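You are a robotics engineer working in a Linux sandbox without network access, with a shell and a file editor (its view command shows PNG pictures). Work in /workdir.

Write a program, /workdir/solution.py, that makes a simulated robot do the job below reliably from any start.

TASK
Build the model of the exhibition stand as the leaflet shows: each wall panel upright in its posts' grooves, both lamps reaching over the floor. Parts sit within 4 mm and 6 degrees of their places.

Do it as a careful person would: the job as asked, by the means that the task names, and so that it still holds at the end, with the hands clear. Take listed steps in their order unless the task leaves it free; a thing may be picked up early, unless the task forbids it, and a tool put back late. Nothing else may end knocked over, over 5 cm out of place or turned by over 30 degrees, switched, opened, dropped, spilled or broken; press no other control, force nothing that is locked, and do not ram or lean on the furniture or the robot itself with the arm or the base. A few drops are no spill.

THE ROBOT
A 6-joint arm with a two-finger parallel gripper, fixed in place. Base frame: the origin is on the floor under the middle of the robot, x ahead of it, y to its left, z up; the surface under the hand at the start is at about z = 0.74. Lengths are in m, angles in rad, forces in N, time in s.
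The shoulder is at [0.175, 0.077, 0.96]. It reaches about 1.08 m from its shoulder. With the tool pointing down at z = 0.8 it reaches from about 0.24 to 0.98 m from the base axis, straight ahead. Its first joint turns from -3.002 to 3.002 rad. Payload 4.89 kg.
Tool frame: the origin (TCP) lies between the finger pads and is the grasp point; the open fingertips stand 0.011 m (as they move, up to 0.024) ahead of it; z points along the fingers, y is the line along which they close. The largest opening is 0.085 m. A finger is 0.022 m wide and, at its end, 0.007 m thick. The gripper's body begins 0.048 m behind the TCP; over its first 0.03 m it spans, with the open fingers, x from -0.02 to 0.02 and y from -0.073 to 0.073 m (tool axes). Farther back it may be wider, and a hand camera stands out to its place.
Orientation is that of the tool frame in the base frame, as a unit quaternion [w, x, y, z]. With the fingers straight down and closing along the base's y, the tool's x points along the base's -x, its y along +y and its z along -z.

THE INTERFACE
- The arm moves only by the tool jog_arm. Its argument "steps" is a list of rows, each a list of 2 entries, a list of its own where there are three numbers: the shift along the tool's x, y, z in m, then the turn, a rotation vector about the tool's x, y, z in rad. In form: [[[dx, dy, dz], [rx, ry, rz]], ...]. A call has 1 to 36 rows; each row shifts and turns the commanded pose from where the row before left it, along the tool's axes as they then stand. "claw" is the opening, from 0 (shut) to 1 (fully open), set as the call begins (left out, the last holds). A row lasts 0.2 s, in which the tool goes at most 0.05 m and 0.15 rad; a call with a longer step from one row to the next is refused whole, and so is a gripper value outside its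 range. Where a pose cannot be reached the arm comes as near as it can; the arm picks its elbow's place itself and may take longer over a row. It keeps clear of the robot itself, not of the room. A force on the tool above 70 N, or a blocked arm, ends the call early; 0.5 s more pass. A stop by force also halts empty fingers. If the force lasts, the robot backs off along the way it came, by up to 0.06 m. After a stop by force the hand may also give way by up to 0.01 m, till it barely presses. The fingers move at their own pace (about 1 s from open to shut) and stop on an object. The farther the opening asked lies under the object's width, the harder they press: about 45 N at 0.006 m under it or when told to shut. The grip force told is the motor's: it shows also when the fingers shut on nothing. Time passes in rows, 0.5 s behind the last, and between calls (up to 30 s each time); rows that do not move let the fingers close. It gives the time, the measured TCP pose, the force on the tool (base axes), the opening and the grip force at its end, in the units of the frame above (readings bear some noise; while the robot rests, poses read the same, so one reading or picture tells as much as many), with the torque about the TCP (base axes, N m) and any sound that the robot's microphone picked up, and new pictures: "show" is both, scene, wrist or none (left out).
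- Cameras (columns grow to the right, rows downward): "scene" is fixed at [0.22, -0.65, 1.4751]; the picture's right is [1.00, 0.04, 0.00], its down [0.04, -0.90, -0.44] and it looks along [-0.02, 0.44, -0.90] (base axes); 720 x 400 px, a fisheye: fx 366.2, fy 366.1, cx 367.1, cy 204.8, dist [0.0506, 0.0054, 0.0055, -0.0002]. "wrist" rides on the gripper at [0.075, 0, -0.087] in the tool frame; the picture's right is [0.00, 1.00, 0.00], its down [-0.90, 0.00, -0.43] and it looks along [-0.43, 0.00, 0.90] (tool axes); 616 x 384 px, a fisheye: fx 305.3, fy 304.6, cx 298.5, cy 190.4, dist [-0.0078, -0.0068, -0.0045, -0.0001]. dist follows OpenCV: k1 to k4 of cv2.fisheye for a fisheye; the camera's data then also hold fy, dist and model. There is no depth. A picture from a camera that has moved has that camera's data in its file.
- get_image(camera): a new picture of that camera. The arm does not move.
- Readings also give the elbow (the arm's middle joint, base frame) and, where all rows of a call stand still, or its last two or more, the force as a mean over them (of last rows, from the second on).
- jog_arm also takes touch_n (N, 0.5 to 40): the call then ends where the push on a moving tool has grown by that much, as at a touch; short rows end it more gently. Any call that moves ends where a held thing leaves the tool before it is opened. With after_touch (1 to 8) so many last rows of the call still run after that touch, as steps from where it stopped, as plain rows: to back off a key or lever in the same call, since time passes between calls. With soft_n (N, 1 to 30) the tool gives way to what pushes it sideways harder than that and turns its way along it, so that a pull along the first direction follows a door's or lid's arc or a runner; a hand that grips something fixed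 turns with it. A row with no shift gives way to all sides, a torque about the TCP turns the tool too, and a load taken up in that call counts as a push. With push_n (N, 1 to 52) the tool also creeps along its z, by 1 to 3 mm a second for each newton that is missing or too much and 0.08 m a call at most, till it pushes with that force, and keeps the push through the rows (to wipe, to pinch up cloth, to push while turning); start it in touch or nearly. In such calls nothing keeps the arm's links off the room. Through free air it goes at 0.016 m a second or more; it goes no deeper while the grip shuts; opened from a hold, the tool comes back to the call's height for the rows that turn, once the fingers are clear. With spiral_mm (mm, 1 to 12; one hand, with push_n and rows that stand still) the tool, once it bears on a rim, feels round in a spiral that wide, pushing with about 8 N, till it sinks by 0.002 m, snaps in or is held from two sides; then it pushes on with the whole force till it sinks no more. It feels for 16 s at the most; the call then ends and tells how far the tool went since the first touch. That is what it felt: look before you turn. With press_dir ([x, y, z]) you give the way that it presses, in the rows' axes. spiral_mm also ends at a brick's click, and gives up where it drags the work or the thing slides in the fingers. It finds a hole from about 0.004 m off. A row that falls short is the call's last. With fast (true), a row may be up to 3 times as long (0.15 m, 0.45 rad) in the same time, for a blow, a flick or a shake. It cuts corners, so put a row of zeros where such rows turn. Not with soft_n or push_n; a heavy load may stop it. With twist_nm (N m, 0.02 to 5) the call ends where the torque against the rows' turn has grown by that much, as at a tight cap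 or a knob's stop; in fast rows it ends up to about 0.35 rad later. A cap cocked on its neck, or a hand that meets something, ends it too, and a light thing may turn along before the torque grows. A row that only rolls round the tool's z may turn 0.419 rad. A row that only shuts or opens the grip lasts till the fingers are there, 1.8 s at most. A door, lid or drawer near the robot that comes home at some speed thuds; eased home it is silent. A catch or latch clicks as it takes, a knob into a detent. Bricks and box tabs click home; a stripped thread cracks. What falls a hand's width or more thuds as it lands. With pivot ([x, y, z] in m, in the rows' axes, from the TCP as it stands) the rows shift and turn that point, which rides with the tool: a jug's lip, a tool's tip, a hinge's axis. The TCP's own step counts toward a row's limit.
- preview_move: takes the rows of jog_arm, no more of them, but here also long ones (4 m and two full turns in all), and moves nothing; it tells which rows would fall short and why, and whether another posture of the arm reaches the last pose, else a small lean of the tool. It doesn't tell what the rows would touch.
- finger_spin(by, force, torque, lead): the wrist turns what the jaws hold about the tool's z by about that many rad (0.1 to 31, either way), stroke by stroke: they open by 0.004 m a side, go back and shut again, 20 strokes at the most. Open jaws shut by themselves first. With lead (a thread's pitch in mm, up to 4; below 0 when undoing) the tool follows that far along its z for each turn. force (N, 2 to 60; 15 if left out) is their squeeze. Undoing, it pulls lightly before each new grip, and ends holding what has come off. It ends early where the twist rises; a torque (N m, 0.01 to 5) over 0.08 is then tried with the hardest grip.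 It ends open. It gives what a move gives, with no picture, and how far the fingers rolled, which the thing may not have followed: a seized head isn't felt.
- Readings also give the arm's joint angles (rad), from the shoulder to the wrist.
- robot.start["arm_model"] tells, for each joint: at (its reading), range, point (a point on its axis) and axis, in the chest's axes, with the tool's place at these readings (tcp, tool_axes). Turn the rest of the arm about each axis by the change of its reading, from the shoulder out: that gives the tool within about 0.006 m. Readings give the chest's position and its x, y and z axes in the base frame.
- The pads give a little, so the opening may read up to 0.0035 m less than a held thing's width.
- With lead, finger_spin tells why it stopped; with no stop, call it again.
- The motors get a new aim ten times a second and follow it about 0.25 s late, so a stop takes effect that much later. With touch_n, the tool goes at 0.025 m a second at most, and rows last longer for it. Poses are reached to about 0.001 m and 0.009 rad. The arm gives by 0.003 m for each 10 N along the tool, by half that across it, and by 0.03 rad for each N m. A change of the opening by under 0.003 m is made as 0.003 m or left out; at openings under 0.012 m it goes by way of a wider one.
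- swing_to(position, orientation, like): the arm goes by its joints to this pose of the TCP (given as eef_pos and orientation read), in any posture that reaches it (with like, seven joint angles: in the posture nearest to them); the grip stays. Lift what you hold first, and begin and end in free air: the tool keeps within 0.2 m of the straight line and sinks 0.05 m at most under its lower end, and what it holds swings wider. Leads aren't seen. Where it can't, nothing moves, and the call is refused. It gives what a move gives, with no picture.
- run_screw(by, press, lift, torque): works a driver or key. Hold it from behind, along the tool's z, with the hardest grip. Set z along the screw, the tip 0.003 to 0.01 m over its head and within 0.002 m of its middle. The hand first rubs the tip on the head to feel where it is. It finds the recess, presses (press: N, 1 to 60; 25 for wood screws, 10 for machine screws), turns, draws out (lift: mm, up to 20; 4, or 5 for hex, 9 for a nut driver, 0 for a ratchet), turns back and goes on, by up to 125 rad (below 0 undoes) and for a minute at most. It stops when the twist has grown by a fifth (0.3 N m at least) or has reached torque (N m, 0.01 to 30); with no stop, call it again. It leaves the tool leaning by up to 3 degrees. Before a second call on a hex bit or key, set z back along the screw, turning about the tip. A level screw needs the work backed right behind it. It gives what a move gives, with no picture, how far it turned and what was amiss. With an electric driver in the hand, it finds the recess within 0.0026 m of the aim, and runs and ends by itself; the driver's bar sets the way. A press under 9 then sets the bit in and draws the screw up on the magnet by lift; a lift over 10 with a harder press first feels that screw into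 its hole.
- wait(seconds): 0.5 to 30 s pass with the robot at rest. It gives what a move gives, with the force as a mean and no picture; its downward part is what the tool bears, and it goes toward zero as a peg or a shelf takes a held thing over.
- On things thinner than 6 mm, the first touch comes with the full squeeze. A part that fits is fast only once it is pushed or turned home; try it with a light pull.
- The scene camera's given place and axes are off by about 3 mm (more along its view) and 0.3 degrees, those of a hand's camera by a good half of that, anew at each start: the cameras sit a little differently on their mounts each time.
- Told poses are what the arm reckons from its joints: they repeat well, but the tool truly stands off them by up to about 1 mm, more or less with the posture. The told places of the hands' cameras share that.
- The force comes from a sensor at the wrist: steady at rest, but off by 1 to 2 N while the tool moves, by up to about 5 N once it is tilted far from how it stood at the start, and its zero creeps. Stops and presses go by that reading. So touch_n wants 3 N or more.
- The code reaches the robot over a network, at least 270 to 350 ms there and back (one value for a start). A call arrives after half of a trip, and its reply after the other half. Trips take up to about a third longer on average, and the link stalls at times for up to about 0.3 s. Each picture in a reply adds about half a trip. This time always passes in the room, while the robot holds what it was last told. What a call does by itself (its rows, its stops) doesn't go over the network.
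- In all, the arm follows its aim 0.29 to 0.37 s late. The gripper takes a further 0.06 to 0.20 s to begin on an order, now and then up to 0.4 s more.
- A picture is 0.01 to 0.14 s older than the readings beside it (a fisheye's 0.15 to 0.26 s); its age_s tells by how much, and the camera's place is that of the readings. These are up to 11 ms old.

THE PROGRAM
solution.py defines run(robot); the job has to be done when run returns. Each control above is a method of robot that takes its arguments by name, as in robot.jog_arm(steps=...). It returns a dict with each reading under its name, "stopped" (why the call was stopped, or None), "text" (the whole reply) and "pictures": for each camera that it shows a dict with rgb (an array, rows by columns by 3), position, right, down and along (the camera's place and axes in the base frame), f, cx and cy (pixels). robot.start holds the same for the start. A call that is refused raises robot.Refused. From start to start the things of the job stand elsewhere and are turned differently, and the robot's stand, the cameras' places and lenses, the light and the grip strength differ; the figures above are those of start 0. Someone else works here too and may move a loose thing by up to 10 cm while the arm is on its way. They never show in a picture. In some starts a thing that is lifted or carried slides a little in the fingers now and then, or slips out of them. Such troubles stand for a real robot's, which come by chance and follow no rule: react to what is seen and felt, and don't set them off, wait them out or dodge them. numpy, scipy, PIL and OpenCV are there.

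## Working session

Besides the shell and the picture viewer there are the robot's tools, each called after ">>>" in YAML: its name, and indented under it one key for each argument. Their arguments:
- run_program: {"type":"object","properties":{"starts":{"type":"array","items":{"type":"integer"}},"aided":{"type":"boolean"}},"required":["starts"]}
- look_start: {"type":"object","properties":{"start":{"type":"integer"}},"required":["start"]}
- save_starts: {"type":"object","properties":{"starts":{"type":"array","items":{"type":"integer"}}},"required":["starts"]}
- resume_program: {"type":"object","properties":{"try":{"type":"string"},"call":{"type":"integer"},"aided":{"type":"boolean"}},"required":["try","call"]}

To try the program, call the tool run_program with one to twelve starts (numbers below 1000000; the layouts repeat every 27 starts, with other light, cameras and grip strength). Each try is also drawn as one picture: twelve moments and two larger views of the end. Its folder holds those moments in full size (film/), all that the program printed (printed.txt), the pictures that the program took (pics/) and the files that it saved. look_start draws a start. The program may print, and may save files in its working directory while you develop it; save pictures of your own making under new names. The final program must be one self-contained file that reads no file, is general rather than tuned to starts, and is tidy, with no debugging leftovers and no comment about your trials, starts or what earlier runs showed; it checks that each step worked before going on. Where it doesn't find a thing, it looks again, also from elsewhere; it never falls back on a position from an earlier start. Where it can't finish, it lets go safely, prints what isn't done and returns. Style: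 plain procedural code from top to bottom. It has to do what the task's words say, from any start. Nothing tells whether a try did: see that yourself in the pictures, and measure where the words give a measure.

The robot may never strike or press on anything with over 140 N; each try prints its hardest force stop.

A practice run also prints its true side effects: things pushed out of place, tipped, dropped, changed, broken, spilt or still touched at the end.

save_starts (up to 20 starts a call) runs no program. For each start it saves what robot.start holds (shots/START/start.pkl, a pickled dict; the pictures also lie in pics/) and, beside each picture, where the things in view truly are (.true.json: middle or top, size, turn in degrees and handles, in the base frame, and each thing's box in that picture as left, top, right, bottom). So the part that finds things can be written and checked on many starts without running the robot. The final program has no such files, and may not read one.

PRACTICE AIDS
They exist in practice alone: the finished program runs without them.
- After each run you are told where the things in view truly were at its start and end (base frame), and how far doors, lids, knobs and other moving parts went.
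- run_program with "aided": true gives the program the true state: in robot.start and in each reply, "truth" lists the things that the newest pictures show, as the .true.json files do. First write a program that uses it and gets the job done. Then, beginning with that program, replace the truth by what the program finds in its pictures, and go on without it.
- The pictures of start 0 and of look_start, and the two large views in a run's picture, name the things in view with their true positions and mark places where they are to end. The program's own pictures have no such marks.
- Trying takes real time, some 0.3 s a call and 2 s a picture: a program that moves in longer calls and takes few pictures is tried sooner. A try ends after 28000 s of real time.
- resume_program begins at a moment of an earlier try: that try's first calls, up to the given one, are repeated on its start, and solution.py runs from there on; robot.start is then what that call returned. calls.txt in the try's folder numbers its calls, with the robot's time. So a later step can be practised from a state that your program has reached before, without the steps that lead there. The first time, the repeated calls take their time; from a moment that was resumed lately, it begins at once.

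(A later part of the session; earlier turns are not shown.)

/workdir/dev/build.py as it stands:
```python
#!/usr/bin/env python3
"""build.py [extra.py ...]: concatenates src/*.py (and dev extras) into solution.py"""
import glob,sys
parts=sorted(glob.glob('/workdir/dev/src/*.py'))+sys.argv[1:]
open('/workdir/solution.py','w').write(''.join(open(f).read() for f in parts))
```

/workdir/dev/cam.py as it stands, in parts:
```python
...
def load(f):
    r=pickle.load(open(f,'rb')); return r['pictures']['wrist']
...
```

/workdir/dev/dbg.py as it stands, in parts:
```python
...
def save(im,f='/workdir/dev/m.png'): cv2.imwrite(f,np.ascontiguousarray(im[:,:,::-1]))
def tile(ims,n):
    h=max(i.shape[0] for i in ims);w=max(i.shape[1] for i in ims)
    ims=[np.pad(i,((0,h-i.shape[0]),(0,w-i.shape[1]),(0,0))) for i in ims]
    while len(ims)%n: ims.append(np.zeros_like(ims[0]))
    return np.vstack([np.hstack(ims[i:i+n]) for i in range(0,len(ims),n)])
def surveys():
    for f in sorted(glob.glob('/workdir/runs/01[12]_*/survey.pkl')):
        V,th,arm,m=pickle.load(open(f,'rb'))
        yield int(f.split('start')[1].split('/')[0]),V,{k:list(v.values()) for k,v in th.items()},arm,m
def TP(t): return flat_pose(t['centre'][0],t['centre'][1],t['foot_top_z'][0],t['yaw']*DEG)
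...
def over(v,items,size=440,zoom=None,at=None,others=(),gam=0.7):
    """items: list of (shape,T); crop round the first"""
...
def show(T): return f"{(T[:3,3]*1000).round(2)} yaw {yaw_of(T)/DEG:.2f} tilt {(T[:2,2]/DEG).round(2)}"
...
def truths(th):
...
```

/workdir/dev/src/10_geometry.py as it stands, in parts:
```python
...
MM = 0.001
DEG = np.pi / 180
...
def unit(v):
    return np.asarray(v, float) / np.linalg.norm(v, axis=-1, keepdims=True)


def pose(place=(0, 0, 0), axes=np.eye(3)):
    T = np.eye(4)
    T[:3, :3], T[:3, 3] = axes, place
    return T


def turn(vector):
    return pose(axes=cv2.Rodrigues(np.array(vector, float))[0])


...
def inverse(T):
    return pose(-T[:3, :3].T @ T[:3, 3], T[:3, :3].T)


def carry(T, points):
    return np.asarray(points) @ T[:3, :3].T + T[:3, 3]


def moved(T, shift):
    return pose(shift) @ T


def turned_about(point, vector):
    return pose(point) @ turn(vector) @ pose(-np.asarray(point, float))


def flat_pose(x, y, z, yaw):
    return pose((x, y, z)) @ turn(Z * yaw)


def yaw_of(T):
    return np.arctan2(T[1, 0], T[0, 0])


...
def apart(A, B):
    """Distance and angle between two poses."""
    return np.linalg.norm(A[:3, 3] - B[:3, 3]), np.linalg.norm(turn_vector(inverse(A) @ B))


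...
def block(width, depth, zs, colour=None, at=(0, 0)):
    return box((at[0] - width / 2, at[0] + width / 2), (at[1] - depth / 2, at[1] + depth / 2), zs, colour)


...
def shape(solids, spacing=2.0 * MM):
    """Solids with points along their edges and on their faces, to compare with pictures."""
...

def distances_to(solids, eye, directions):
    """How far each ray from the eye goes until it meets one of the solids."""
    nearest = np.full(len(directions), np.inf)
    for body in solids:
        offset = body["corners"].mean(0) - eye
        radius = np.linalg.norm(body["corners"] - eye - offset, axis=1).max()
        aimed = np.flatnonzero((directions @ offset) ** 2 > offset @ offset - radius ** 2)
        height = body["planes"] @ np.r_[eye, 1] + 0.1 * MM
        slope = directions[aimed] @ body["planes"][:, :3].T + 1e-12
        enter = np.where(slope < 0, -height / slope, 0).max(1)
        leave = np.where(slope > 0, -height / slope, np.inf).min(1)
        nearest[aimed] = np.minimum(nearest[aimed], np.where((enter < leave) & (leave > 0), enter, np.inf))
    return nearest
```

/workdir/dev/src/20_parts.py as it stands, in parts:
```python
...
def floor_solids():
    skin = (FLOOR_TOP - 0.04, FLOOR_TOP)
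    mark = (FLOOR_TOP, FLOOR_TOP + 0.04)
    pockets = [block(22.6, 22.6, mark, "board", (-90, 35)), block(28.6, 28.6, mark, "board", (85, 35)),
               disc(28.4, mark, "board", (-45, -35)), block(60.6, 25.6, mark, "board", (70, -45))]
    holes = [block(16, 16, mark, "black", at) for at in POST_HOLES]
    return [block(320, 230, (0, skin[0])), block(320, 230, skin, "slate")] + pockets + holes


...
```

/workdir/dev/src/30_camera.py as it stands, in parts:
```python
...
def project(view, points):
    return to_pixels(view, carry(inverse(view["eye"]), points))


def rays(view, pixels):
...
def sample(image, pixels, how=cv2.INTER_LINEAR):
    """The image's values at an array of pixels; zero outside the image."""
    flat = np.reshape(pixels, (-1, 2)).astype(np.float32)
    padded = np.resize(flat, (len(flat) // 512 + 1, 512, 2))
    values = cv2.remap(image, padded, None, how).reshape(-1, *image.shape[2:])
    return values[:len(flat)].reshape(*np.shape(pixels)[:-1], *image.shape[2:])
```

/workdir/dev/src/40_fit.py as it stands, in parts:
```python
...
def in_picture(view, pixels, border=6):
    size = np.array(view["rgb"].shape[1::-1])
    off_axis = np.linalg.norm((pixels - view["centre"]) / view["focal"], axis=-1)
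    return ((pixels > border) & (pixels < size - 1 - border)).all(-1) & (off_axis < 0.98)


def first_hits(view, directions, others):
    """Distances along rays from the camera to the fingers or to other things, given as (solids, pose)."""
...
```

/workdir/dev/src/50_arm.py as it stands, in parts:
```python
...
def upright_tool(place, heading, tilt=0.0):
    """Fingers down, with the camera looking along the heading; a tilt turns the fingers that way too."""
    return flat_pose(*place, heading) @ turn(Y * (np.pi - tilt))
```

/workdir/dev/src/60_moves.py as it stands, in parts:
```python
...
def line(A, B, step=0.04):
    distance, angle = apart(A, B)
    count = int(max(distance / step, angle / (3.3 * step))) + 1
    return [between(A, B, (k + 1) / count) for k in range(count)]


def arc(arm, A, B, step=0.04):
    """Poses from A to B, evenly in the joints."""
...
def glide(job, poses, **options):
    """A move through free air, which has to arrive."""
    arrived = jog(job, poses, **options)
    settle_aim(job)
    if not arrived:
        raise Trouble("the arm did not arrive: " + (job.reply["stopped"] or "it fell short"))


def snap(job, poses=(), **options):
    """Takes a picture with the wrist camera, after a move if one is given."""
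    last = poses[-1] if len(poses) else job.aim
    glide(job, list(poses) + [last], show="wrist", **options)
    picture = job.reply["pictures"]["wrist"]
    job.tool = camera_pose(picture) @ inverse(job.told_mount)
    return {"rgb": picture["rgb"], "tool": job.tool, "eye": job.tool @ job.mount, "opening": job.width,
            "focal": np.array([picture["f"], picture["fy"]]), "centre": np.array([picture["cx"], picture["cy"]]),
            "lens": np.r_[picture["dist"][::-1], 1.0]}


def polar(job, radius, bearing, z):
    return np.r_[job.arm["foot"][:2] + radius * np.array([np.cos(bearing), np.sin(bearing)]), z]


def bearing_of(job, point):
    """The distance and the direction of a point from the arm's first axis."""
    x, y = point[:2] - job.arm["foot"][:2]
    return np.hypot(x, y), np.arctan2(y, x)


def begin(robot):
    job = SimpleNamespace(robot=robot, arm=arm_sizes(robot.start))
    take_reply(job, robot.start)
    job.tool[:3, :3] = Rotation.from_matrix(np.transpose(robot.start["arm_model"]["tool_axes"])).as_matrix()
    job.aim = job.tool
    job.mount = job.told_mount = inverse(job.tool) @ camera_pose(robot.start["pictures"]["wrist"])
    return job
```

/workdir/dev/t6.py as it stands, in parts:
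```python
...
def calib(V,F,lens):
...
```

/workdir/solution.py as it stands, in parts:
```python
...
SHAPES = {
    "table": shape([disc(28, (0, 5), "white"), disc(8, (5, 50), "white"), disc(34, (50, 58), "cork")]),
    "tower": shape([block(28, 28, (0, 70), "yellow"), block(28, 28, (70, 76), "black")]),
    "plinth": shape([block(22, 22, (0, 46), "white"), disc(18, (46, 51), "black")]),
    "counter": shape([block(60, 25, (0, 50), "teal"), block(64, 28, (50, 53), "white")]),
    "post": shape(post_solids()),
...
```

```bash
cd /workdir/dev; cat > x_cal.py <<'EOF'

import pickle
def run(robot):
    job = begin(robot)
    truth = {}
    def note():
        for t in job.reply.get('truth') or []: truth.setdefault(t['name'], {})[tuple(t['centre'])] = t
    note()
    views = []
    def look(T):
        try:
            views.append(snap(job, arc(job.arm, job.aim, T), claw=1)); note()
            views.append(snap(job, [job.aim]*3))
        except Trouble as e:
            print(e, job.reply['text'][:600])
    r0, b0 = bearing_of(job, job.tool[:3, 3])
    glide(job, line(job.aim, moved(job.aim, Z * (1.15 - job.aim[2, 3]))))
    look(upright_tool(polar(job, 0.5, b0, 1.2), b0, 0.1))
    c = np.array(list(truth['model floor'])[0]); r, b = bearing_of(job, c)
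    for d in (-0.33, 0, 0.33):
        a = b + d / r
        look(upright_tool(polar(job, r - 0.17, a, 1.15), a))
    for h, tilt, back in ((0, 0, 0.05), (0, 0.45, 0.12), (1.57, 0, 0.04), (1.57, -0.5, -0.12), (-1.57, 0, 0.04), (-1.57, -0.5, -0.12), (2.7, 0, 0.04)):
        p = c - back * np.array([np.cos(b + h), np.sin(b + h), 0]); p[2] = 0.97
        look(upright_tool(p, b + h, tilt))
    pickle.dump((views, truth, job.arm, job.mount), open('cal.pkl', 'wb'))
EOF
python3 build.py x_cal.py
```

```text
(no output)
```

>>> run_program:
  starts: [112,131]
  aided: true

```text
start 112: the program ran to its end; ended at 61 s after 23 calls; force stops 0; side effects: none; picture: runs/013_start112/film.png
truly, at the start (base frame, m): model floor middle [0.535, 0.572, 0.754], turned -43.0 degrees; grooved post middle [0.703, 0.379, 0.821], turned -45.0 degrees; grooved post middle [0.739, 0.343, 0.821], turned -45.0 degrees; grooved post middle [0.739, 0.414, 0.821], turned -45.0 degrees; grooved post middle [0.774, 0.379, 0.821], turned -45.0 degrees; grooved post middle [0.774, 0.449, 0.821], turned -45.0 degrees; grooved post middle [0.809, 0.414, 0.821], turned -45.0 degrees; white wall panel middle [0.242, 0.694, 0.804], turned -45.0 degrees; orange wall panel middle [0.284, 0.737, 0.804], turned -45.0 degrees; teal wall panel middle [0.326, 0.779, 0.804], turned -45.0 degrees; purple wall panel middle [0.366, 0.819, 0.804], turned -45.0 degrees; model counter middle [0.889, 0.26, 0.766], turned -101.0 degrees; model plinth middle [0.841, 0.617, 0.765], turned -96.0 degrees; model tower middle [0.848, 0.337, 0.778], turned -143.0 degrees; model table middle [0.682, 0.136, 0.769], turned 112.0 degrees; fascia beam middle [0.423, 0.448, 0.751], turned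 137.0 degrees
truly, at the end (base frame, m): model floor middle [0.535, 0.572, 0.754], turned -43.0 degrees; grooved post middle [0.703, 0.379, 0.821], turned -45.0 degrees; grooved post middle [0.739, 0.343, 0.821], turned -45.0 degrees; grooved post middle [0.739, 0.414, 0.821], turned -45.0 degrees; grooved post middle [0.774, 0.379, 0.821], turned -45.0 degrees; grooved post middle [0.774, 0.449, 0.821], turned -45.0 degrees; grooved post middle [0.809, 0.414, 0.821], turned -45.0 degrees; white wall panel middle [0.242, 0.694, 0.804], turned -45.0 degrees; orange wall panel middle [0.284, 0.737, 0.804], turned -45.0 degrees; teal wall panel middle [0.326, 0.779, 0.804], turned -45.0 degrees; purple wall panel middle [0.366, 0.819, 0.804], turned -45.0 degrees; model counter middle [0.889, 0.26, 0.766], turned -101.0 degrees; model plinth middle [0.841, 0.617, 0.765], turned -96.0 degrees; model tower middle [0.848, 0.337, 0.778], turned -143.0 degrees; model table middle [0.682, 0.136, 0.769], turned 112.0 degrees; fascia beam middle [0.423, 0.448, 0.751], turned 137.0 degrees

start 131: the program ran to its end; ended at 60 s after 23 calls; force stops 0; side effects: none; picture: runs/013_start131/film.png
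truly, at the start (base frame, m): model floor middle [0.317, 0.631, 0.754], turned 146.0 degrees; grooved post middle [0.491, 0.449, 0.821], turned -45.0 degrees; grooved post middle [0.527, 0.414, 0.821], turned -45.0 degrees; grooved post middle [0.527, 0.484, 0.821], turned -45.0 degrees; grooved post middle [0.562, 0.449, 0.821], turned -45.0 degrees; grooved post middle [0.562, 0.52, 0.821], turned -45.0 degrees; grooved post middle [0.598, 0.484, 0.821], turned -45.0 degrees; white wall panel middle [0.03, 0.765, 0.804], turned -45.0 degrees; orange wall panel middle [0.072, 0.807, 0.804], turned -45.0 degrees; teal wall panel middle [0.115, 0.85, 0.804], turned -45.0 degrees; purple wall panel middle [0.154, 0.89, 0.804], turned -45.0 degrees; model counter middle [0.49, 0.251, 0.766], turned -54.0 degrees; model plinth middle [0.655, 0.477, 0.765], turned -129.0 degrees; model tower middle [0.668, 0.235, 0.778], turned 172.0 degrees; model table middle [0.514, 0.164, 0.769], turned -97.0 degrees; fascia beam middle [0.241, 0.429, 0.751], turned -49.0 degrees
truly, at the end (base frame, m): model floor middle [0.317, 0.631, 0.754], turned 146.0 degrees; grooved post middle [0.491, 0.449, 0.821], turned -45.0 degrees; grooved post middle [0.527, 0.414, 0.821], turned -45.0 degrees; grooved post middle [0.527, 0.484, 0.821], turned -45.0 degrees; grooved post middle [0.562, 0.449, 0.821], turned -45.0 degrees; grooved post middle [0.562, 0.52, 0.821], turned -45.0 degrees; grooved post middle [0.598, 0.484, 0.821], turned -45.0 degrees; white wall panel middle [0.03, 0.765, 0.804], turned -45.0 degrees; orange wall panel middle [0.072, 0.807, 0.804], turned -45.0 degrees; teal wall panel middle [0.115, 0.85, 0.804], turned -45.0 degrees; purple wall panel middle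 [0.154, 0.89, 0.804], turned -45.0 degrees; model counter middle [0.49, 0.251, 0.766], turned -54.0 degrees; model plinth middle [0.655, 0.477, 0.765], turned -129.0 degrees; model tower middle [0.668, 0.235, 0.778], turned 172.0 degrees; model table middle [0.514, 0.164, 0.769], turned -97.0 degrees; fascia beam middle [0.241, 0.429, 0.751], turned -49.0 degrees
```

```bash
cd /workdir/dev; cat > t7.py <<'EOF'
from t6 import *
for s in (112,131):
    V,th,arm,m=pickle.load(open(f'../runs/013_start{s}/cal.pkl','rb')); F=TP(list(th['model floor'].values())[0])
    for a,b in zip(V[::2],V[1::2]):
        A=fit([a],SHAPES['floor'],F,(8,8,3,.5,.5,3),reaches=(7,4,2.5,1.5))[0]; B=fit([b],SHAPES['floor'],F,(8,8,3,.5,.5,3),reaches=(7,4,2.5,1.5))[0]
        print(((A-B)[:3,3]*1e3).round(2),((a['tool']-b['tool'])[:3,3]*1e3).round(2),((B-F)[:3,3]*1e3).round(1))
    calib(V[::2],F,0); calib(V[1::2],F,0); calib(V[1::2],F,1)
EOF
python3 t7.py
```

```text
[-0.7   0.36 -0.21] [-0.04  0.   -0.04] [ 1.3 -2.5 -2.5]
[0.34 1.26 1.54] [-0.03  0.27 -0.04] [ 1.4 -2.2 -2.2]
[-0.77  0.77  0.03] [ 0.11 -0.11  0.  ] [ 1.6 -1.8 -2.5]
[-1.35  2.52 -0.27] [-0.26  0.11  0.21] [ 2.1 -0.9 -2.9]
[0.29 0.3  0.02] [-0.17 -0.03 -0.76] [ 1.6 -0.2 -2.3]
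[0.06 0.06 0.21] [ 0.03 -0.18 -0.32] [ 1.8 -0.3 -1.3]
[ 0.08  0.09 -0.27] [ 0.02 -0.01 -0.11] [-0.8  1.4 -2.4]
[-0.47  0.13 -0.38] [-0.09  0.05 -0.13] [ 0.3  0.6 -2.1]
[0.55 0.14 0.32] [0.03 0.06 0.07] [-0.3 -2.8 -1.9]
[ 0.57 -0.73 -0.76] [ 0.19 -0.26 -0.24] [-1.1 -2.  -2.3]
[-0.1  -0.01 -0.05] [-0.04  0.01  0.09] [-2.2  0.1 -1.9]
  floor [-0.3 -0.7 -1. ] cam [ 1.5 -1.6 -1.9] [-0.1  -0.03  0.03] lens [-0.  0. -0. -0.] res 0.135
     jit [0.3  0.15 0.43] [0.5  0.55 0.83]
  floor [-0.4 -0.8 -0.2] cam [ 1.5 -1.3 -2.5] [-0.16  0.03 -0.05] lens [-0.  0.  0. -0.] res 0.123
     jit [0.19 0.28 0.22] [0.23 0.2  0.17]
  floor [-0.4 -0.8 -0.2] cam [ 1.6 -1.5 -2.6] [-0.19  0.1  -0.05] lens [ 0.0009  0.4944 -0.0212 -0.0018] res 0.122
     jit [0.18 0.32 0.17] [0.22 0.17 0.16]
[0.6  0.42 0.08] [ 0.14  0.16 -0.03] [ 4.1  0.7 -6. ]
[-0.17  0.51  0.17] [-0.01  0.16 -0.13] [ 3.2  0.1 -6. ]
[-0.86  0.53 -0.04] [-0.18  0.19 -0.  ] [ 2.8  0.9 -6.8]
[-0.78 -0.27 -1.05] [-0.28  0.    0.  ] [ 2.3  1.6 -7.1]
[1.01 0.35 0.6 ] [ 0.13 -0.32  0.06] [ 2.3  2.  -6.9]
[ 0.01 -0.25 -0.15] [-0.09 -0.02  0.18] [ 3.2  4.1 -5.2]
[0.08 0.16 0.1 ] [-0.05 -0.02  0.  ] [-1.8  2.9 -6.7]
[-0.02  0.07 -0.02] [-0.2   0.07 -0.02] [ 1.5  1.4 -6.9]
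[ 0.14 -0.09 -0.18] [ 0.06 -0.05  0.08] [ 1.4 -2.  -6.7]
[-0.25  0.38 -0.14] [ 0.23 -0.1  -0.21] [-1.6 -0.5 -6.7]
[ 0.16  0.06 -0.05] [-0.13  0.05  0.09] [-3.3  0.3 -6.6]
  floor [-0.1  0.5 -0.5] cam [ 1.4  0.  -6.6] [-0.1   0.07 -0.17] lens [-0.  0. -0. -0.] res 0.094
     jit [0.28 0.23 0.36] [0.43 0.35 0.36]
  floor [-0.1  0.4 -0.5] cam [ 1.4  0.  -6.6] [-0.1   0.09 -0.15] lens [ 0.  0. -0. -0.] res 0.093
     jit [0.19 0.2  0.17] [0.11 0.16 0.2 ]
  floor [-0.1  0.4 -0.6] cam [ 1.4 -0.2 -7.2] [-0.1   0.14 -0.16] lens [ 0.0022  0.271  -0.1674 -0.0019] res 0.092
     jit [0.16 0.21 0.17] [0.11 0.15 0.21]
```

```bash
cd /workdir/dev; cat > src/45_search.py <<'EOF'


# ---------------------------------------------------------------- searching by colour

# How each material looks from above, and how much darker it is on a side.
PALETTE = {"slate": (115, 123, 130), "board": (152, 129, 95), "black": (82, 84, 83), "metal": (232, 232, 225),
           "white": (232, 234, 231), "cork": (200, 170, 129), "yellow": (225, 192, 66), "green": (76, 130, 121),
           "teal": (82, 157, 151), "orange": (215, 130, 68), "purple": (125, 98, 165), "paper": (165, 165, 155)}
SHADE = np.array([0.6, 0.565, 0.49])
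BENCH = (187, 172, 138)


def tones(rgb):
    """Brightness and two hues, as logarithms."""
    red, green, blue = np.moveaxis(np.log(np.asarray(rgb, np.float32) + 15), -1, 0)
    return np.stack([(red + green + blue) / 3, red - green, blue - green], axis=-1)


def likeness(view, colour, from_above):
    """A picture of how well each pixel matches a material, from 0 to 1."""
    if "tones" not in view:
        view["tones"] = tones(cv2.GaussianBlur(view["rgb"], (0, 0), 0.6) * view["gain"])
    wanted = tones(np.multiply(PALETTE[colour], 1 if from_above else SHADE))
    leeway = 0.04 + 0.2 * np.abs(wanted - tones(BENCH))
    leeway[0] = 0.2 if from_above else 0.33
    return np.exp(-0.5 * (((view["tones"] - wanted) / leeway) ** 2).sum(-1)).astype(np.float32)


def colour_match(views, form, T, others):
    """How well the visible faces have their colours, each material counting alike."""
    faces, colours = form["faces"][:400], form["colours"][:400]
    points, normals = carry(T, faces[:, 0]), faces[:, 1] @ T[:3, :3].T
    kinds = np.char.add(colours.astype(str), np.where(normals[:, 2] > 0.4, " top", " side"))
    scores = {kind: [] for kind in kinds}
    for view in views:
        sight, pixels = points - view["eye"][:3, 3], project(view, points)
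        shown = in_picture(view, pixels) & ((unit(sight) * normals).sum(1) < -0.25)
        shown &= first_hits(view, unit(sight), [(form["solids"], T), *others]) > np.linalg.norm(sight, axis=1)
        patch = {"rgb": sample(view["rgb"], pixels)[None], "gain": view["gain"]}
        patch["tones"] = tones(patch["rgb"] * view["gain"])
        for kind in set(kinds[shown]):
            match = likeness(patch, kind.split()[0], kind.endswith("top"))[0]
            scores[kind] += match[shown & (kinds == kind)].tolist()
    weights = np.sqrt([len(values) for values in scores.values()])
    return weights @ [np.mean(values or 0) for values in scores.values()] / (weights.sum() + 1)


def depth_map(view, others):
    """Distances to the fingers and to known things, for every second pixel."""
    rows, columns = view["rgb"].shape[:2]
    pixels = np.stack(np.meshgrid(np.arange(0, columns, 2), np.arange(0, rows, 2)), axis=-1)
    depth = first_hits(view, rays(view, pixels).reshape(-1, 3), others).reshape(pixels.shape[:2])
    depth[~in_picture(view, pixels)] = 0
    return cv2.erode(np.minimum(depth, 9).astype(np.float32), np.ones((2, 2)))


def colour_layer(views, depths, grid, colour):
    """How well the views agree that a material lies face up at each point of a grid."""
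    total, count = 0, 0.6
    for view, depth in zip(views, depths):
        pixels = project(view, grid)
        distance = np.linalg.norm(grid - view["eye"][:3, 3], axis=-1)
        weight = (sample(depth, pixels / 2, cv2.INTER_NEAREST) > distance - 4 * MM) * np.minimum(0.45 / distance, 1.5)
        total, count = total + weight * sample(likeness(view, colour, True), pixels), count + weight
    return (total / count).astype(np.float32)


def likely_poses(views, depths, form, rest, centre, radius, count):
    """Places and turns, within a square round the centre, where the shape's upper faces match the views."""
    corners = carry(rest, form["corners"])
    size = np.ptp(corners, axis=0)
    cell = np.clip(min(size[:2]) / 9, 2.5 * MM, 6 * MM)
    points, normals = carry(rest, form["faces"][:, 0]), form["faces"][:, 1] @ rest[:3, :3].T
    upper = normals[:, 2] > 0.4
    level = max(size[2] / 6, 4 * MM)
    top = points[upper, 2].max()
    heights = top - np.round((top - points[:, 2]) / level) * level
    groups = {}
    for point, colour, height in zip(points[upper], form["colours"][upper], heights[upper]):
        groups.setdefault((colour, height), []).append(point)
    reach = np.linalg.norm(corners[:, :2], axis=1).max()
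    rim, inner = int(reach / cell) + 2, int(radius / cell)
    ticks = np.arange(-inner - rim, inner + rim + 1) * cell
    layers = []
    for (colour, _), members in groups.items():
        z = centre[2] + np.mean(members, axis=0)[2]
        grid = np.stack(np.meshgrid(centre[0] + ticks, centre[1] + ticks, z), axis=-1)[:, :, 0]
        layer = colour_layer(views, depths, grid, colour)
        layer -= 0.7 * cv2.blur(layer, (int(3 * min(size[:2]) / cell) | 1,) * 2)
        layers.append((layer * len(members) ** 0.35 / len(members[:24]), np.array(members[:24])))
    span = 2 * inner + 1
    best, best_yaw = np.full((span, span), -9, np.float32), np.zeros((span, span))
    for yaw in np.linspace(0, 2 * np.pi, int(4 * reach / cell) + 8, endpoint=False):
        score = np.zeros((span, span), np.float32)
        for layer, members in layers:
            for x, y in np.round(carry(turn(Z * yaw), members)[:, :2] / cell).astype(int) + rim:
                score += layer[y:y + span, x:x + span]
        best_yaw[score > best] = yaw
        best = np.maximum(best, score)
    rows, columns = np.nonzero((best == cv2.dilate(best, np.ones((5, 5)))) & (best > 0.3 * best.max()))
    order = np.argsort(-best[rows, columns])[:count]
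    return [flat_pose(centre[0] + (x - inner) * cell, centre[1] + (y - inner) * cell, centre[2], best_yaw[y, x]) @ rest
            for y, x in zip(rows[order], columns[order])]


def judge(views, form, T, spread, others, reaches=(4, 2.5, 1.5)):
    """Fits a shape and rates the outcome by its edges and colours."""
    T, agreement, _ = fit(views, form, T, spread, others, reaches=reaches)
    return agreement * np.sqrt(colour_match(views, form, T, others)), T


def search(views, depths, form, rest, centre, radius, others, count=1):
    """The best poses of a shape that rests on the level of the centre, with their ratings."""
    size = np.ptp(carry(rest, form["corners"]), axis=0)
    guesses = likely_poses(views, depths, form, rest, centre, radius, 12 + count)
    guesses.sort(key=lambda T: -colour_match(views, form, T, others))
    quarters = (0, 1, 2, 3) if max(size[:2]) < 0.06 else (0, 2)
    found = []
    for guess in guesses[:2 + count]:
        turned = [turned_about(guess[:3, 3], Z * k * np.pi / 2) @ guess for k in quarters]
        rating, T = max((judge(views, form, T, (8, 8, 1, 0.1, 0.1, 20), others, (6, 4, 2.5, 1.5)) for T in turned),
                        key=lambda pair: pair[0])
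        found.append((rating, T))
    return sorted(found, key=lambda pair: -pair[0])
EOF
sed -i 's/"lens": np.r_\[picture\["dist"\]\[::-1\], 1.0\]}/"lens": np.r_[picture["dist"][::-1], 1.0], "gain": job.gain}/; s/glide(job, list(poses) + \[last\], show/glide(job, list(poses) + [last] * 4, show/; s/arm=arm_sizes(robot.start))/arm=arm_sizes(robot.start), gain=np.ones(3))/' src/60_moves.py
cat > t8.py <<'EOF'
from dbg import *
import time
for s,V,th,arm,m in surveys():
    F=TP(th['model floor'][0]); v=V[0]; v['gain']=np.ones(3); t=time.time()
    c=v['eye'][:3,3]+v['eye'][:3,2]*0.55; c[2]=0.74
    R=search([v],[depth_map(v,[])],SHAPES['floor'],np.eye(4),c,0.6,[])
    print(s,[(round(r,2),round(apart(T,F)[0]*1e3),round(apart(T,F)[1]/DEG)) for r,T in R],round(time.time()-t,1))
EOF
python3 t8.py
```

```text
108 [(np.float64(0.68), 2, 0), (np.float64(0.12), 123, 59), (np.float64(0.08), 30, 154)] 0.3
114 [(np.float64(0.75), 4, 0), (np.float64(0.26), 96, 0), (np.float64(0.12), 38, 29)] 0.3
124 [(np.float64(0.78), 6, 0), (np.float64(0.13), 26, 30), (np.float64(0.09), 37, 31)] 0.3
133 [(np.float64(0.73), 4, 0), (np.float64(0.13), 72, 176), (np.float64(0.11), 140, 173)] 0.3
110 [(np.float64(0.19), 43, 95), (np.float64(0.18), 28, 176), (np.float64(0.18), 29, 157)] 0.3
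112 [(np.float64(0.3), 66, 90), (np.float64(0.21), 18, 0), (np.float64(0.15), 29, 12)] 0.3
117 [(np.float64(0.71), 4, 1), (np.float64(0.17), 36, 169), (np.float64(0.12), 108, 7)] 0.3
118 [(np.float64(0.73), 5, 0), (np.float64(0.11), 108, 10), (np.float64(0.08), 32, 29)] 0.3
121 [(np.float64(0.16), 61, 105), (np.float64(0.13), 65, 39), (np.float64(0.11), 94, 121)] 0.3
125 [(np.float64(0.11), 34, 149), (np.float64(0.08), 22, 16), (np.float64(0.07), 49, 167)] 0.3
131 [(np.float64(0.78), 7, 1), (np.float64(0.15), 49, 52), (np.float64(0.11), 32, 151)] 0.3
132 [(np.float64(0.74), 2, 0), (np.float64(0.13), 39, 159), (np.float64(0.09), 76, 25)] 0.3
```

```bash
cd /workdir/dev; python3 -c "
from dbg import *
ims=[]
for s,V,th,arm,m in surveys():
    if s in (110,112,121,125):
        v=V[0]; v['gain']=np.ones(3)
        ims+=[v['rgb'],(np.dstack([likeness(v,'board',1),likeness(v,'black',1),likeness(v,'slate',1)])*255).astype(np.uint8)]
save(tile([cv2.resize(i,None,fx=.75,fy=.75) for i in ims],4))
"
```

```text
(no output)
```

View /workdir/dev/m.png

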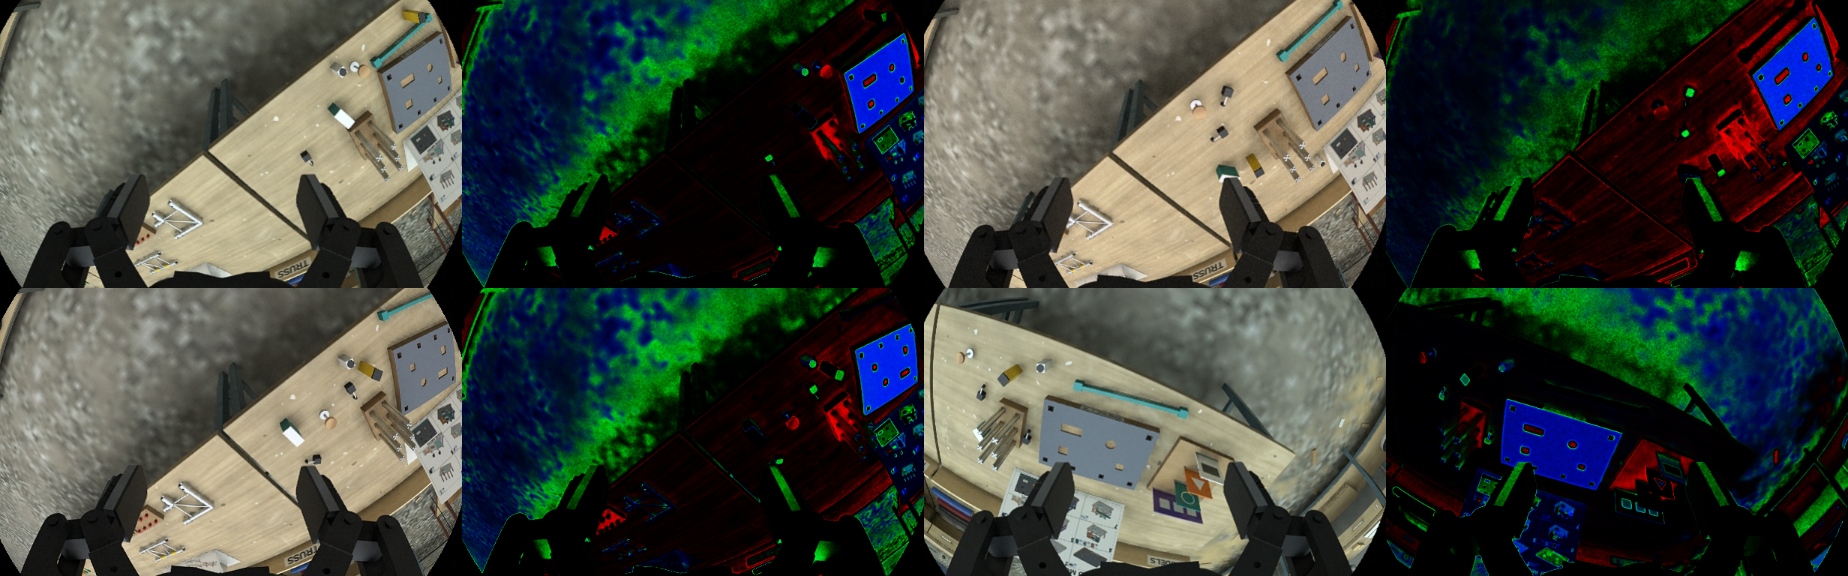

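```bash
cd /workdir/dev; python3 - <<'EOF'
s=open('src/45_search.py').read()
s=s.replace('"paper": (165, 165, 155)}','"paper": (165, 165, 155),\n           "hole": (52, 46, 38)}')
s=s.replace('''def likeness(''','''def bench_gain(rgb):
    """The white balance that gives the bench, which is the largest bright area, its usual hue."""
    pixels = rgb.reshape(-1, 3).astype(float)
    low, high = np.percentile(pixels.sum(1), (75, 95))
    gain = BENCH / np.median(pixels[(pixels.sum(1) >= low) & (pixels.sum(1) <= high)], axis=0)
    return gain / gain.mean()


def likeness(''')
open('src/45_search.py','w').write(s)
s=open('src/20_parts.py').read()
s=s.replace('block(16, 16, mark, "black", at)','block(16, 16, mark, "hole", at)')
open('src/20_parts.py','w').write(s)
EOF
cat > t8.py <<'EOF'
from t6 import *
import time
def fmt(R,L,k):
    o=[]
    for r,T in R:
        d=min([(apart(T,U)[0],((yaw_of(T)-yaw_of(U))/DEG+180)%360-180) for a,U in L if a==k] or [(9,0)])
        o.append(f'{r:.2f}/{d[0]*1e3:.0f}' + (f'/{d[1]:.0f}' if k=='lamp' else ''))
    return k[:5]+' '+' '.join(o)
for s,V,th,arm,m in surveys():
    if len(sys.argv)>1 and str(s) not in sys.argv: continue
    L=truths(th); F=L[0][1]; v=V[0]; g=bench_gain(v['rgb']); t=time.time()
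    for w in V: w['gain']=g
    c=v['eye'][:3,3]+v['eye'][:3,2]*0.55; c[2]=0.74
    out=[fmt(search([v],[depth_map(v,[])],SHAPES['floor'],np.eye(4),c,0.6,[]),L,'floor')]
    V,F=calib(V,F,0); V=V[-8:]
    f=SHAPES['floor']; P=carry(F,f['faces'][(f['colours']=='slate')&(f['faces'][:,1,2]>.5),0]); p=project(V[1],P); g2=PALETTE['slate']/np.median(sample(V[1]['rgb'],p[in_picture(V[1],p)]),0)
    print(s,g.round(3),(g2/g2.mean()).round(3),g2.mean().round(2))
    oth=[(f['solids'],F)]; c=F[:3,3]
    for k,n,dz in (('leaflet',1,0),('post',6,.004),('post rack',1,0),('panel rack',1,0),('beam',1,0),('counter',1,0),('tower',1,0),('table',1,0),('plinth',1,0),('lamp',2,0)):
        D=[depth_map(v,oth) for v in V]
        R=search(V,D,SHAPES[k],np.eye(4),c+Z*dz,0.62,oth,n); out.append(fmt(R,L,k))
        oth+=[(SHAPES[k]['solids'],T) for r,T in R[:n]]
    print(' | '.join(out),round(time.time()-t))
EOF
python3 t8.py | grep -v "^  "
```

```text
108 [0.958 1.006 1.035] [0.95  1.008 1.042] 0.9
floor 0.18/24 0.14/39 0.13/101 | leafl 0.65/9000 0.17/9000 0.11/9000 | post 0.36/3 0.34/3 0.33/3 0.33/3 0.31/3 0.31/3 0.09/355 0.07/694 | post  0.40/9000 0.19/9000 0.13/9000 | panel 0.45/9000 0.13/9000 0.09/9000 | beam 0.58/3 0.17/39 0.16/40 | count 0.68/3 0.23/25 0.08/29 | tower 0.49/483 0.39/314 0.33/283 | table 0.61/3 0.17/659 0.07/662 | plint 0.59/4 0.24/677 0.17/569 | lamp 0.36/9000/0 0.26/9000/0 0.23/9000/0 0.19/9000/0 21
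114 [0.992 1.005 1.003] [0.981 1.008 1.011] 0.95
floor 0.74/4 0.12/38 0.12/38 | leafl 0.14/9000 0.12/9000 0.10/9000 | post 0.27/2 0.26/2 0.15/113 0.14/470 0.11/398 0.10/397 0.10/156 0.04/188 | post  0.20/9000 0.16/9000 0.13/9000 | panel 0.32/9000 0.10/9000 0.08/9000 | beam 0.48/2 0.21/36 0.20/44 | count 0.63/2 0.10/402 0.10/426 | tower 0.41/2 0.08/503 0.07/168 | table 0.54/2 0.10/310 0.06/313 | plint 0.41/1 0.12/469 0.09/397 | lamp 0.44/2/-0 0.37/2/-0 0.21/401/-132 0.17/383/152 21
124 [1.038 0.994 0.968] [1.024 0.994 0.982] 0.96
floor 0.78/6 0.09/37 0.08/72 | leafl 0.65/9000 0.11/9000 0.09/9000 | post 0.28/2 0.26/2 0.24/2 0.16/551 0.12/474 0.10/527 0.10/509 0.09/504 | post  0.44/9000 0.25/9000 0.14/9000 | panel 0.18/9000 0.12/9000 0.08/9000 | beam 0.53/2 0.21/36 0.16/37 | count 0.52/1 0.14/434 0.10/172 | tower 0.55/1 0.08/302 0.06/335 | table 0.58/1 0.11/448 0.09/458 | plint 0.41/2 0.13/442 0.10/476 | lamp 0.49/9000/0 0.49/9000/0 0.10/9000/0 0.07/9000/0 21
133 [0.991 0.999 1.01 ] [0.981 1.001 1.019] 0.94
floor 0.73/4 0.13/72 0.11/140 | leafl 0.14/9000 0.13/9000 0.09/9000 | post 0.34/3 0.34/3 0.33/3 0.32/3 0.31/3 0.31/3 0.08/133 0.05/700 | post  0.66/9000 0.17/9000 0.11/9000 | panel 0.17/9000 0.11/9000 0.07/9000 | beam 0.66/4 0.32/32 0.26/33 | count 0.61/2 0.13/37 0.09/27 | tower 0.40/216 0.35/203 0.27/496 | table 0.56/3 0.18/496 0.08/493 | plint 0.48/4 0.21/502 0.13/566 | lamp 0.51/9000/0 0.29/9000/0 0.24/9000/0 0.22/9000/0 21
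110 [1.032 0.992 0.976] [1.024 0.996 0.98 ] 1.02
floor 0.20/14 0.19/28 0.18/29 | leafl 0.68/9000 0.20/9000 0.18/9000 | post 0.33/3 0.32/3 0.30/3 0.16/455 0.12/454 0.11/446 0.08/89 0.07/138 | post  0.34/9000 0.30/9000 0.20/9000 | panel 0.16/9000 0.12/9000 0.09/9000 | beam 0.55/3 0.23/37 0.19/39 | count 0.66/3 0.12/420 0.08/27 | tower 0.60/3 0.06/184 0.06/286 | table 0.59/2 0.07/431 0.04/444 | plint 0.58/4 0.14/525 0.12/534 | lamp 0.57/9000/0 0.50/9000/0 0.11/9000/0 0.09/9000/0 21
112 [0.986 1.013 1.002] [0.982 1.008 1.009] 0.98
floor 0.20/19 0.14/33 0.12/39 | leafl 0.25/9000 0.18/9000 0.16/9000 | post 0.30/2 0.14/440 0.12/202 0.11/446 0.10/217 0.09/504 0.09/477 0.09/456 | post  0.63/9000 0.15/9000 0.12/9000 | panel 0.13/9000 0.13/9000 0.12/9000 | beam 0.56/2 0.27/38 0.24/39 | count 0.57/4 0.09/29 0.09/785 | tower 0.44/4 0.10/348 0.06/371 | table 0.60/3 0.09/641 0.05/636 | plint 0.51/4 0.16/456 0.13/262 | lamp 0.57/9000/0 0.57/9000/0 0.14/9000/0 0.12/9000/0 21
117 [0.97  0.995 1.035] [0.958 0.993 1.049] 0.96
floor 0.77/4 0.12/27 0.11/45 | leafl 0.67/9000 0.19/9000 0.09/9000 | post 0.29/2 0.28/2 0.27/3 0.15/946 0.11/459 0.11/455 0.07/154 0.06/165 | post  0.34/9000 0.31/9000 0.18/9000 | panel 0.20/9000 0.12/9000 0.12/9000 | beam 0.56/2 0.21/38 0.20/42 | count 0.67/2 0.09/45 0.09/490 | tower 0.58/3 0.08/592 0.07/579 | table 0.51/2 0.07/610 0.05/612 | plint 0.49/3 0.14/521 0.07/318 | lamp 0.50/9000/0 0.44/9000/0 0.12/9000/0 0.10/9000/0 23
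118 [0.985 0.995 1.02 ] [0.977 0.994 1.029] 0.87
floor 0.73/5 0.27/139 0.08/32 | leafl 0.52/9000 0.13/9000 0.08/9000 | post 0.31/3 0.28/3 0.27/3 0.14/445 0.10/369 0.07/272 0.04/287 0.01/280 | post  0.35/9000 0.11/9000 0.09/9000 | panel 0.42/9000 0.24/9000 0.10/9000 | beam 0.58/3 0.20/42 0.15/43 | count 0.65/3 0.26/471 0.14/696 | tower 0.60/3 0.37/651 0.08/646 | table 0.55/4 0.04/670 0.04/680 | plint 0.48/2 0.26/593 0.11/57 | lamp 0.44/9000/0 0.40/9000/0 0.34/9000/0 0.18/9000/0 22
121 [1.02  1.009 0.971] [1.012 1.008 0.98 ] 1.05
floor 0.16/63 0.14/65 0.13/92 | leafl 0.15/9000 0.12/9000 0.09/9000 | post 0.32/2 0.30/3 0.15/467 0.13/456 0.12/125 0.12/933 0.09/313 0.08/195 | post  0.67/9000 0.36/9000 0.22/9000 | panel 0.11/9000 0.10/9000 0.10/9000 | beam 0.61/2 0.24/40 0.22/55 | count 0.66/3 0.21/29 0.10/508 | tower 0.62/2 0.07/790 0.04/850 | table 0.61/2 0.07/650 0.06/639 | plint 0.58/1 0.13/511 0.12/427 | lamp 0.63/9000/0 0.54/9000/0 0.21/9000/0 0.10/9000/0 21
125 [1.06  0.986 0.954] [1.06  0.986 0.954] 0.96
floor 0.80/1 0.15/31 0.15/28 | leafl 0.17/9000 0.13/9000 0.10/9000 | post 0.33/3 0.32/3 0.31/4 0.29/5 0.14/831 0.13/451 0.12/137 0.08/306 | post  0.24/9000 0.18/9000 0.13/9000 | panel 0.45/9000 0.19/9000 0.12/9000 | beam 0.57/3 0.28/20 0.24/39 | count 0.57/4 0.20/673 0.19/647 | tower 0.63/4 0.20/148 0.08/393 | table 0.55/3 0.16/827 0.06/699 | plint 0.58/3 0.13/454 0.12/442 | lamp 0.55/9000/0 0.50/9000/0 0.16/9000/0 0.15/9000/0 22
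131 [1.021 0.991 0.987] [1.012 0.991 0.997] 1.04
floor 0.79/7 0.13/36 0.06/80 | leafl 0.66/9000 0.15/9000 0.13/9000 | post 0.35/6 0.34/5 0.17/442 0.16/449 0.13/438 0.13/476 0.11/461 0.09/205 | post  0.64/9000 0.31/9000 0.20/9000 | panel 0.23/9000 0.12/9000 0.10/9000 | beam 0.62/6 0.35/24 0.26/36 | count 0.71/6 0.24/27 0.06/37 | tower 0.63/5 0.08/452 0.07/462 | table 0.61/6 0.04/692 0.04/691 | plint 0.45/6 0.13/304 0.09/326 | lamp 0.60/9000/0 0.54/9000/0 0.15/9000/0 0.10/9000/0 20
132 [1.    0.987 1.013] [0.992 0.988 1.02 ] 0.96
floor 0.73/2 0.13/39 0.11/95 | leafl 0.66/9000 0.12/9000 0.11/9000 | post 0.28/3 0.24/3 0.14/374 0.09/428 0.09/434 0.09/426 0.05/187 0.00/308 | post  0.41/9000 0.18/9000 0.17/9000 | panel 0.19/9000 0.13/9000 0.13/9000 | beam 0.56/2 0.23/39 0.12/39 | count 0.51/3 0.18/27 0.13/188 | tower 0.44/3 0.09/345 0.08/313 | table 0.57/2 0.10/604 0.06/591 | plint 0.50/5 0.17/459 0.11/305 | lamp 0.48/3/0 0.38/4/-1 0.08/42/-154 0.07/289/70 20
```

```bash
cd /workdir/dev; python3 - <<'EOF'
s=open('src/10_geometry.py').read()
s=s.replace('def distances_to(solids, eye, directions):','def distances_to(solids, eye, directions, skin=0.1 * MM):').replace('np.r_[eye, 1] + 0.1 * MM','np.r_[eye, 1] + skin')
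open('src/10_geometry.py','w').write(s)
s=open('src/45_search.py').read()
i=s.index('def likely_poses'); j=s.index('def judge')
s=s[:i]+'''def square_grid(centre, cell, cells):
    ticks = np.arange(-cells, cells + 1) * cell
    return np.stack(np.meshgrid(centre[0] + ticks, centre[1] + ticks, centre[2]), axis=-1)[:, :, 0]


def stencils(form, rest, cell, cells):
    """The shape from straight above: for each material and height, a filter that answers to its outline."""
    eye = carry(inverse(rest), Z * 100)
    directions = unit(carry(inverse(rest), square_grid((0, 0, 0), cell / 2, 2 * cells).reshape(-1, 3)) - eye)
    heights = np.array([100 - distances_to([body], eye, directions, 0) for body in form["solids"]])
    colours = np.array([body["colour"] or "" for body in form["solids"]])[heights.argmax(0)]
    heights = heights.max(0)
    levels = np.round((heights.max() - heights) / max(heights.max() / 6, 4 * MM))
    covered = (heights > -1) & (colours != "")
    for colour, level in sorted(set(zip(colours[covered], levels[covered]))):
        mask = covered & (colours == colour) & (levels == level)
        whole, part = (cv2.pyrDown(m.reshape(4 * cells + 1, -1).astype(np.float32))
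                       for m in (covered & (colours == colour) & (np.abs(levels - level) < 1.5), mask))
        outline = (whole - 0.85 * cv2.GaussianBlur(whole, (0, 0), 2.5)) * np.clip(
            cv2.GaussianBlur(part, (0, 0), 2.5) / (cv2.GaussianBlur(whole, (0, 0), 2.5) + 1e-4), 0, 1)
        yield colour, heights[mask].mean(), outline / (outline[outline > 0].sum() + 1) ** 0.6


def likely_poses(views, depths, form, rest, centre, radius, count):
    """Places and turns, within a square round the centre, where the shape's upper faces match the views."""
    corners = carry(rest, form["corners"])
    cell = np.clip(np.ptp(corners, axis=0)[:2].min() / 9, 2.5 * MM, 6 * MM)
    reach = np.linalg.norm(corners[:, :2], axis=1).max()
    rim, inner = int(reach / cell) + 6, int(radius / cell)
    layers = [(colour_layer(views, depths, square_grid(centre + Z * height, cell, inner + rim), colour), stencil)
              for colour, height, stencil in stencils(form, rest, cell, rim)]
    best, best_yaw = np.full((2, 2 * inner + 1, 2 * inner + 1), -9, np.float32)
    for yaw in np.linspace(0, 360, int(3 * reach / cell) + 8, endpoint=False):
        spin = cv2.getRotationMatrix2D((rim, rim), -yaw, 1)
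        score = sum(cv2.matchTemplate(layer, cv2.warpAffine(stencil, spin, stencil.shape), cv2.TM_CCORR)
                    for layer, stencil in layers)
        best_yaw[score > best] = yaw * DEG
        best = np.maximum(best, score)
    rows, columns = np.nonzero((best == cv2.dilate(best, np.ones((7, 7)))) & (best > 0.25 * best.max()))
    order = np.argsort(-best[rows, columns])[:count]
    return [flat_pose(centre[0] + (x - inner) * cell, centre[1] + (y - inner) * cell, centre[2], best_yaw[y, x]) @ rest
            for y, x in zip(rows[order], columns[order])]


'''+s[j:]
s=s.replace('''    guesses.sort(key=lambda T: -colour_match(views, form, T, others))
''','''    guesses[count:] = sorted(guesses[count:], key=lambda T: -colour_match(views, form, T, others))
''')
open('src/45_search.py','w').write(s)
s=open('t8.py').read()
s=s.replace("F=L[0][1];","F=L[0][1]; P=np.mean([T[:3,3] for k,T in L if k=='post'],0); B=flat_pose(P[0],P[1],0.74,th['grooved post'][0]['yaw']*DEG); L+=[('post rack',B),('panel rack',B@pose((-.575,-.0645,0)))];")
s=s.replace("o.append(f'{r:.2f}/{d[0]*1e3:.0f}' + (f'/{d[1]:.0f}' if k=='lamp' else ''))","o.append(f'{r*100:.0f}'+('' if d[0]==9 else '*' if d[0]<0.009 else f'/{d[0]*1e3:.0f}'))")
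s=s.replace("    print(s,g.round(3),(g2/g2.mean()).round(3),g2.mean().round(2))\n","").replace("print(' | '.join(out)","print(s,' | '.join(out)")
s=s.replace("('post',6,.004),","")
s=s.replace("for r,T in R[:n]]","for r,T in R[:n]]\n        if k=='post rack': oth+=[(SHAPES['post']['solids'],R[0][1]@pose((x*MM,y*MM,.004))) for x,y in POST_RACK_HOLES]")
s=s.replace("if len(sys.argv)>1 and str(s) not in sys.argv: continue","if len(sys.argv)>1 and s%2!=int(sys.argv[1]): continue")
open('t8.py','w').write(s)
EOF
export OMP_NUM_THREADS=1; (python3 t8.py 0 > /tmp/a0 2>&1 & python3 t8.py 1 > /tmp/a1 2>&1; wait); cat /tmp/a0 /tmp/a1 | grep -v "^  "
```

```text
108 floor 79* 49/63 30/135 | leafl 57 15 12 | post  59* 21/529 20/523 | panel 39/12 11/376 10/142 | beam 58* | count 68* 12/476 10/437 | tower 65* 34/284 25/311 | table 61* 16/659 16/675 | plint 59* 18/544 12/542 | lamp 50 27 27 19 21
114 floor 74* 20/132 14/71 | leafl 61 17 11 | post  56* 31/530 11/519 | panel 44/14 17/142 9/134 | beam 48* | count 63* 14/402 10/549 | tower 51* 10/161 8/195 | table 54* 9/318 7/305 | plint 42* 11/408 9/605 | lamp 44* 37* 10/42 8/32 19
124 floor 78* 26/59 19/70 | leafl 51 12 9 | post  54* 26/531 15/522 | panel 40/15 23/95 11/115 | beam 53* | count 53* 21/438 7/173 | tower 55* 8/398 6/307 | table 59* 5/447 4/455 | plint 41* 14/441 8/362 | lamp 50 49 10 8 21
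110 floor 78* 32/68 30/63 | leafl 68 21 12 | post  58* 35/529 22/525 | panel 47/13 30/43 20/138 | beam 56* | count 66* 12/420 | tower 60* 10/286 8/106 | table 61* 6/446 5/445 | plint 58* 14/530 6/540 | lamp 56 50 9 9 18
112 floor 77* 31/66 21/118 | leafl 63 15 12 | post  61* 34/529 27/521 | panel 47/13 10/129 7/564 | beam 56* | count 58* 14/786 13/450 | tower 52* 8/367 8/370 | table 56* 7/643 6/644 | plint 51* 17/502 14/267 | lamp 57 57 14 9 20
118 floor 73* 27/138 26/96 | leafl 52 22 8 | post  59* 24/531 21/524 | panel 43/15 10/145 5/163 | beam 58* | count 65* 11/706 8/454 | tower 60* 22/648 7/110 | table 54* 5/688 5/679 | plint 48* 14/70 11/57 | lamp 46 43 14 10 20
132 floor 73* 28/91 25/133 | leafl 51 14 14 | post  59* 25/529 17/520 | panel 39/12 10/434 9/134 | beam 56* | count 60* 14/523 11/186 | tower 52* 8/346 7/319 | table 57* 12/745 7/589 | plint 50* 13/294 10/265 | lamp 48* 38* 11/20 11/33 19
133 floor 73* 25/31 21/93 | leafl 14 12 11 | post  57* 25/532 12/524 | panel 41/15 9/136 6/161 | beam 66* | count 61* 10/636 9/268 | tower 62* 19/199 19/208 | table 56* 6/493 3/496 | plint 48* 12/571 11/756 | lamp 51 48 11 7 21
117 floor 77* 29/94 28/64 | leafl 67 19 17 | post  54* 34/529 20/524 | panel 43/13 11/184 11/156 | beam 56* | count 67* 15/490 9/449 | tower 58* 11/728 6/109 | table 53* 13/137 5/619 | plint 49* 19/933 17/534 | lamp 51 46 9 7 21
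121 floor 28/65 23/47 19/136 | leafl 56 19 9 | post  64* 32/529 23/522 | panel 48/13 14/153 11/163 | beam 61* | count 66* 13/525 13/699 | tower 63* 17/136 10/376 | table 62* 12/801 7/650 | plint 58* 18/527 17/515 | lamp 63 54 14 14 21
125 floor 80* 27/91 25/64 | leafl 21 7 7 | post  62* 34/533 21/526 | panel 47/17 | beam 57* | count 58* 14/215 11/542 | tower 63* 18/163 12/220 | table 54* 12/686 9/691 | plint 58* 16/425 11/442 | lamp 55 52 14 8 19
131 floor 79* 26/61 21/69 | leafl 59 15 13 | post  59* 34/531 20/525 | panel 45/15 32/43 8/144 | beam 62* | count 71* 10/678 10/533 | tower 63* 10/473 8/454 | table 62* 5/704 4/692 | plint 54* 19/337 14/310 | lamp 60 54 15 9 20
```

```bash
cd /workdir/dev; cat > t9.py <<'EOF'
from t6 import *
ims=[]
for s,V,th,arm,m in surveys():
    if s not in (133,125,108): continue
    L=truths(th); F=L[0][1]; g=bench_gain(V[0]['rgb'])
    P=np.mean([T[:3,3] for k,T in L if k=='post'],0); B=flat_pose(P[0],P[1],0.74,th['grooved post'][0]['yaw']*DEG)
    for w in V: w['gain']=g
    V,F=calib(V,F,0); V=V[-8:]; oth=[(SHAPES['floor']['solids'],F)]; D=[depth_map(v,oth) for v in V]
    R=search(V,D,SHAPES['panel rack'],np.eye(4),F[:3,3],0.62,oth); print(show(inverse(B)@R[0][1]))
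    ims.append(over(V[4],[(SHAPES['panel rack'],R[0][1])],384))
    R=search(V,D,SHAPES['leaflet'],np.eye(4),F[:3,3],0.62,oth); print([show(inverse(B)@T) for r,T in R])
    v=V[5]; ims.append(over(v,[(SHAPES['leaflet'],R[0][1])],384,zoom=1,at=(0,0,0)))
    ims.append((np.dstack([likeness(v,'board',1),likeness(v,'paper',1),likeness(v,'slate',1)])*255).astype(np.uint8)[:,100:484])
    ims.append((colour_layer(V,D,square_grid(F[:3,3]+Z*.03,.003,191),'paper')[...,None].repeat(3,2)*255).astype(np.uint8))
save(tile(ims,4))
EOF
python3 t9.py | grep -v "^  "
```

```text
[-583.45  -73.47   -1.98] yaw -90.28 tilt [ 0.02 -0.06]
['[-283.67  171.56   -4.5 ] yaw 6.22 tilt [0.01 0.05]', '[-179.38  256.44   -0.3 ] yaw 66.72 tilt [ 0.02 -0.03]', '[-339.89  332.98   -2.46] yaw 39.35 tilt [-0.01 -0.  ]']
[-585.81  -75.04   -2.97] yaw -90.11 tilt [ 0.02 -0.  ]
['[-181.03  257.73   -3.41] yaw 60.54 tilt [-0.01 -0.01]', '[-386.83  216.01   -2.23] yaw -46.57 tilt [-0.03  0.01]', '[-346.68  335.85   -2.54] yaw 30.21 tilt [-0.01 -0.  ]']
[-587.63  -75.67   -1.65] yaw -89.87 tilt [ 0.02 -0.07]
['[-251.82  287.22   -1.91] yaw 6.16 tilt [0.02 0.  ]', '[-745.03 -402.24   -1.67] yaw -152.14 tilt [ 0.01 -0.01]', '[-708.78 -386.17   -0.78] yaw 28.03 tilt [0.02 0.02]']
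```

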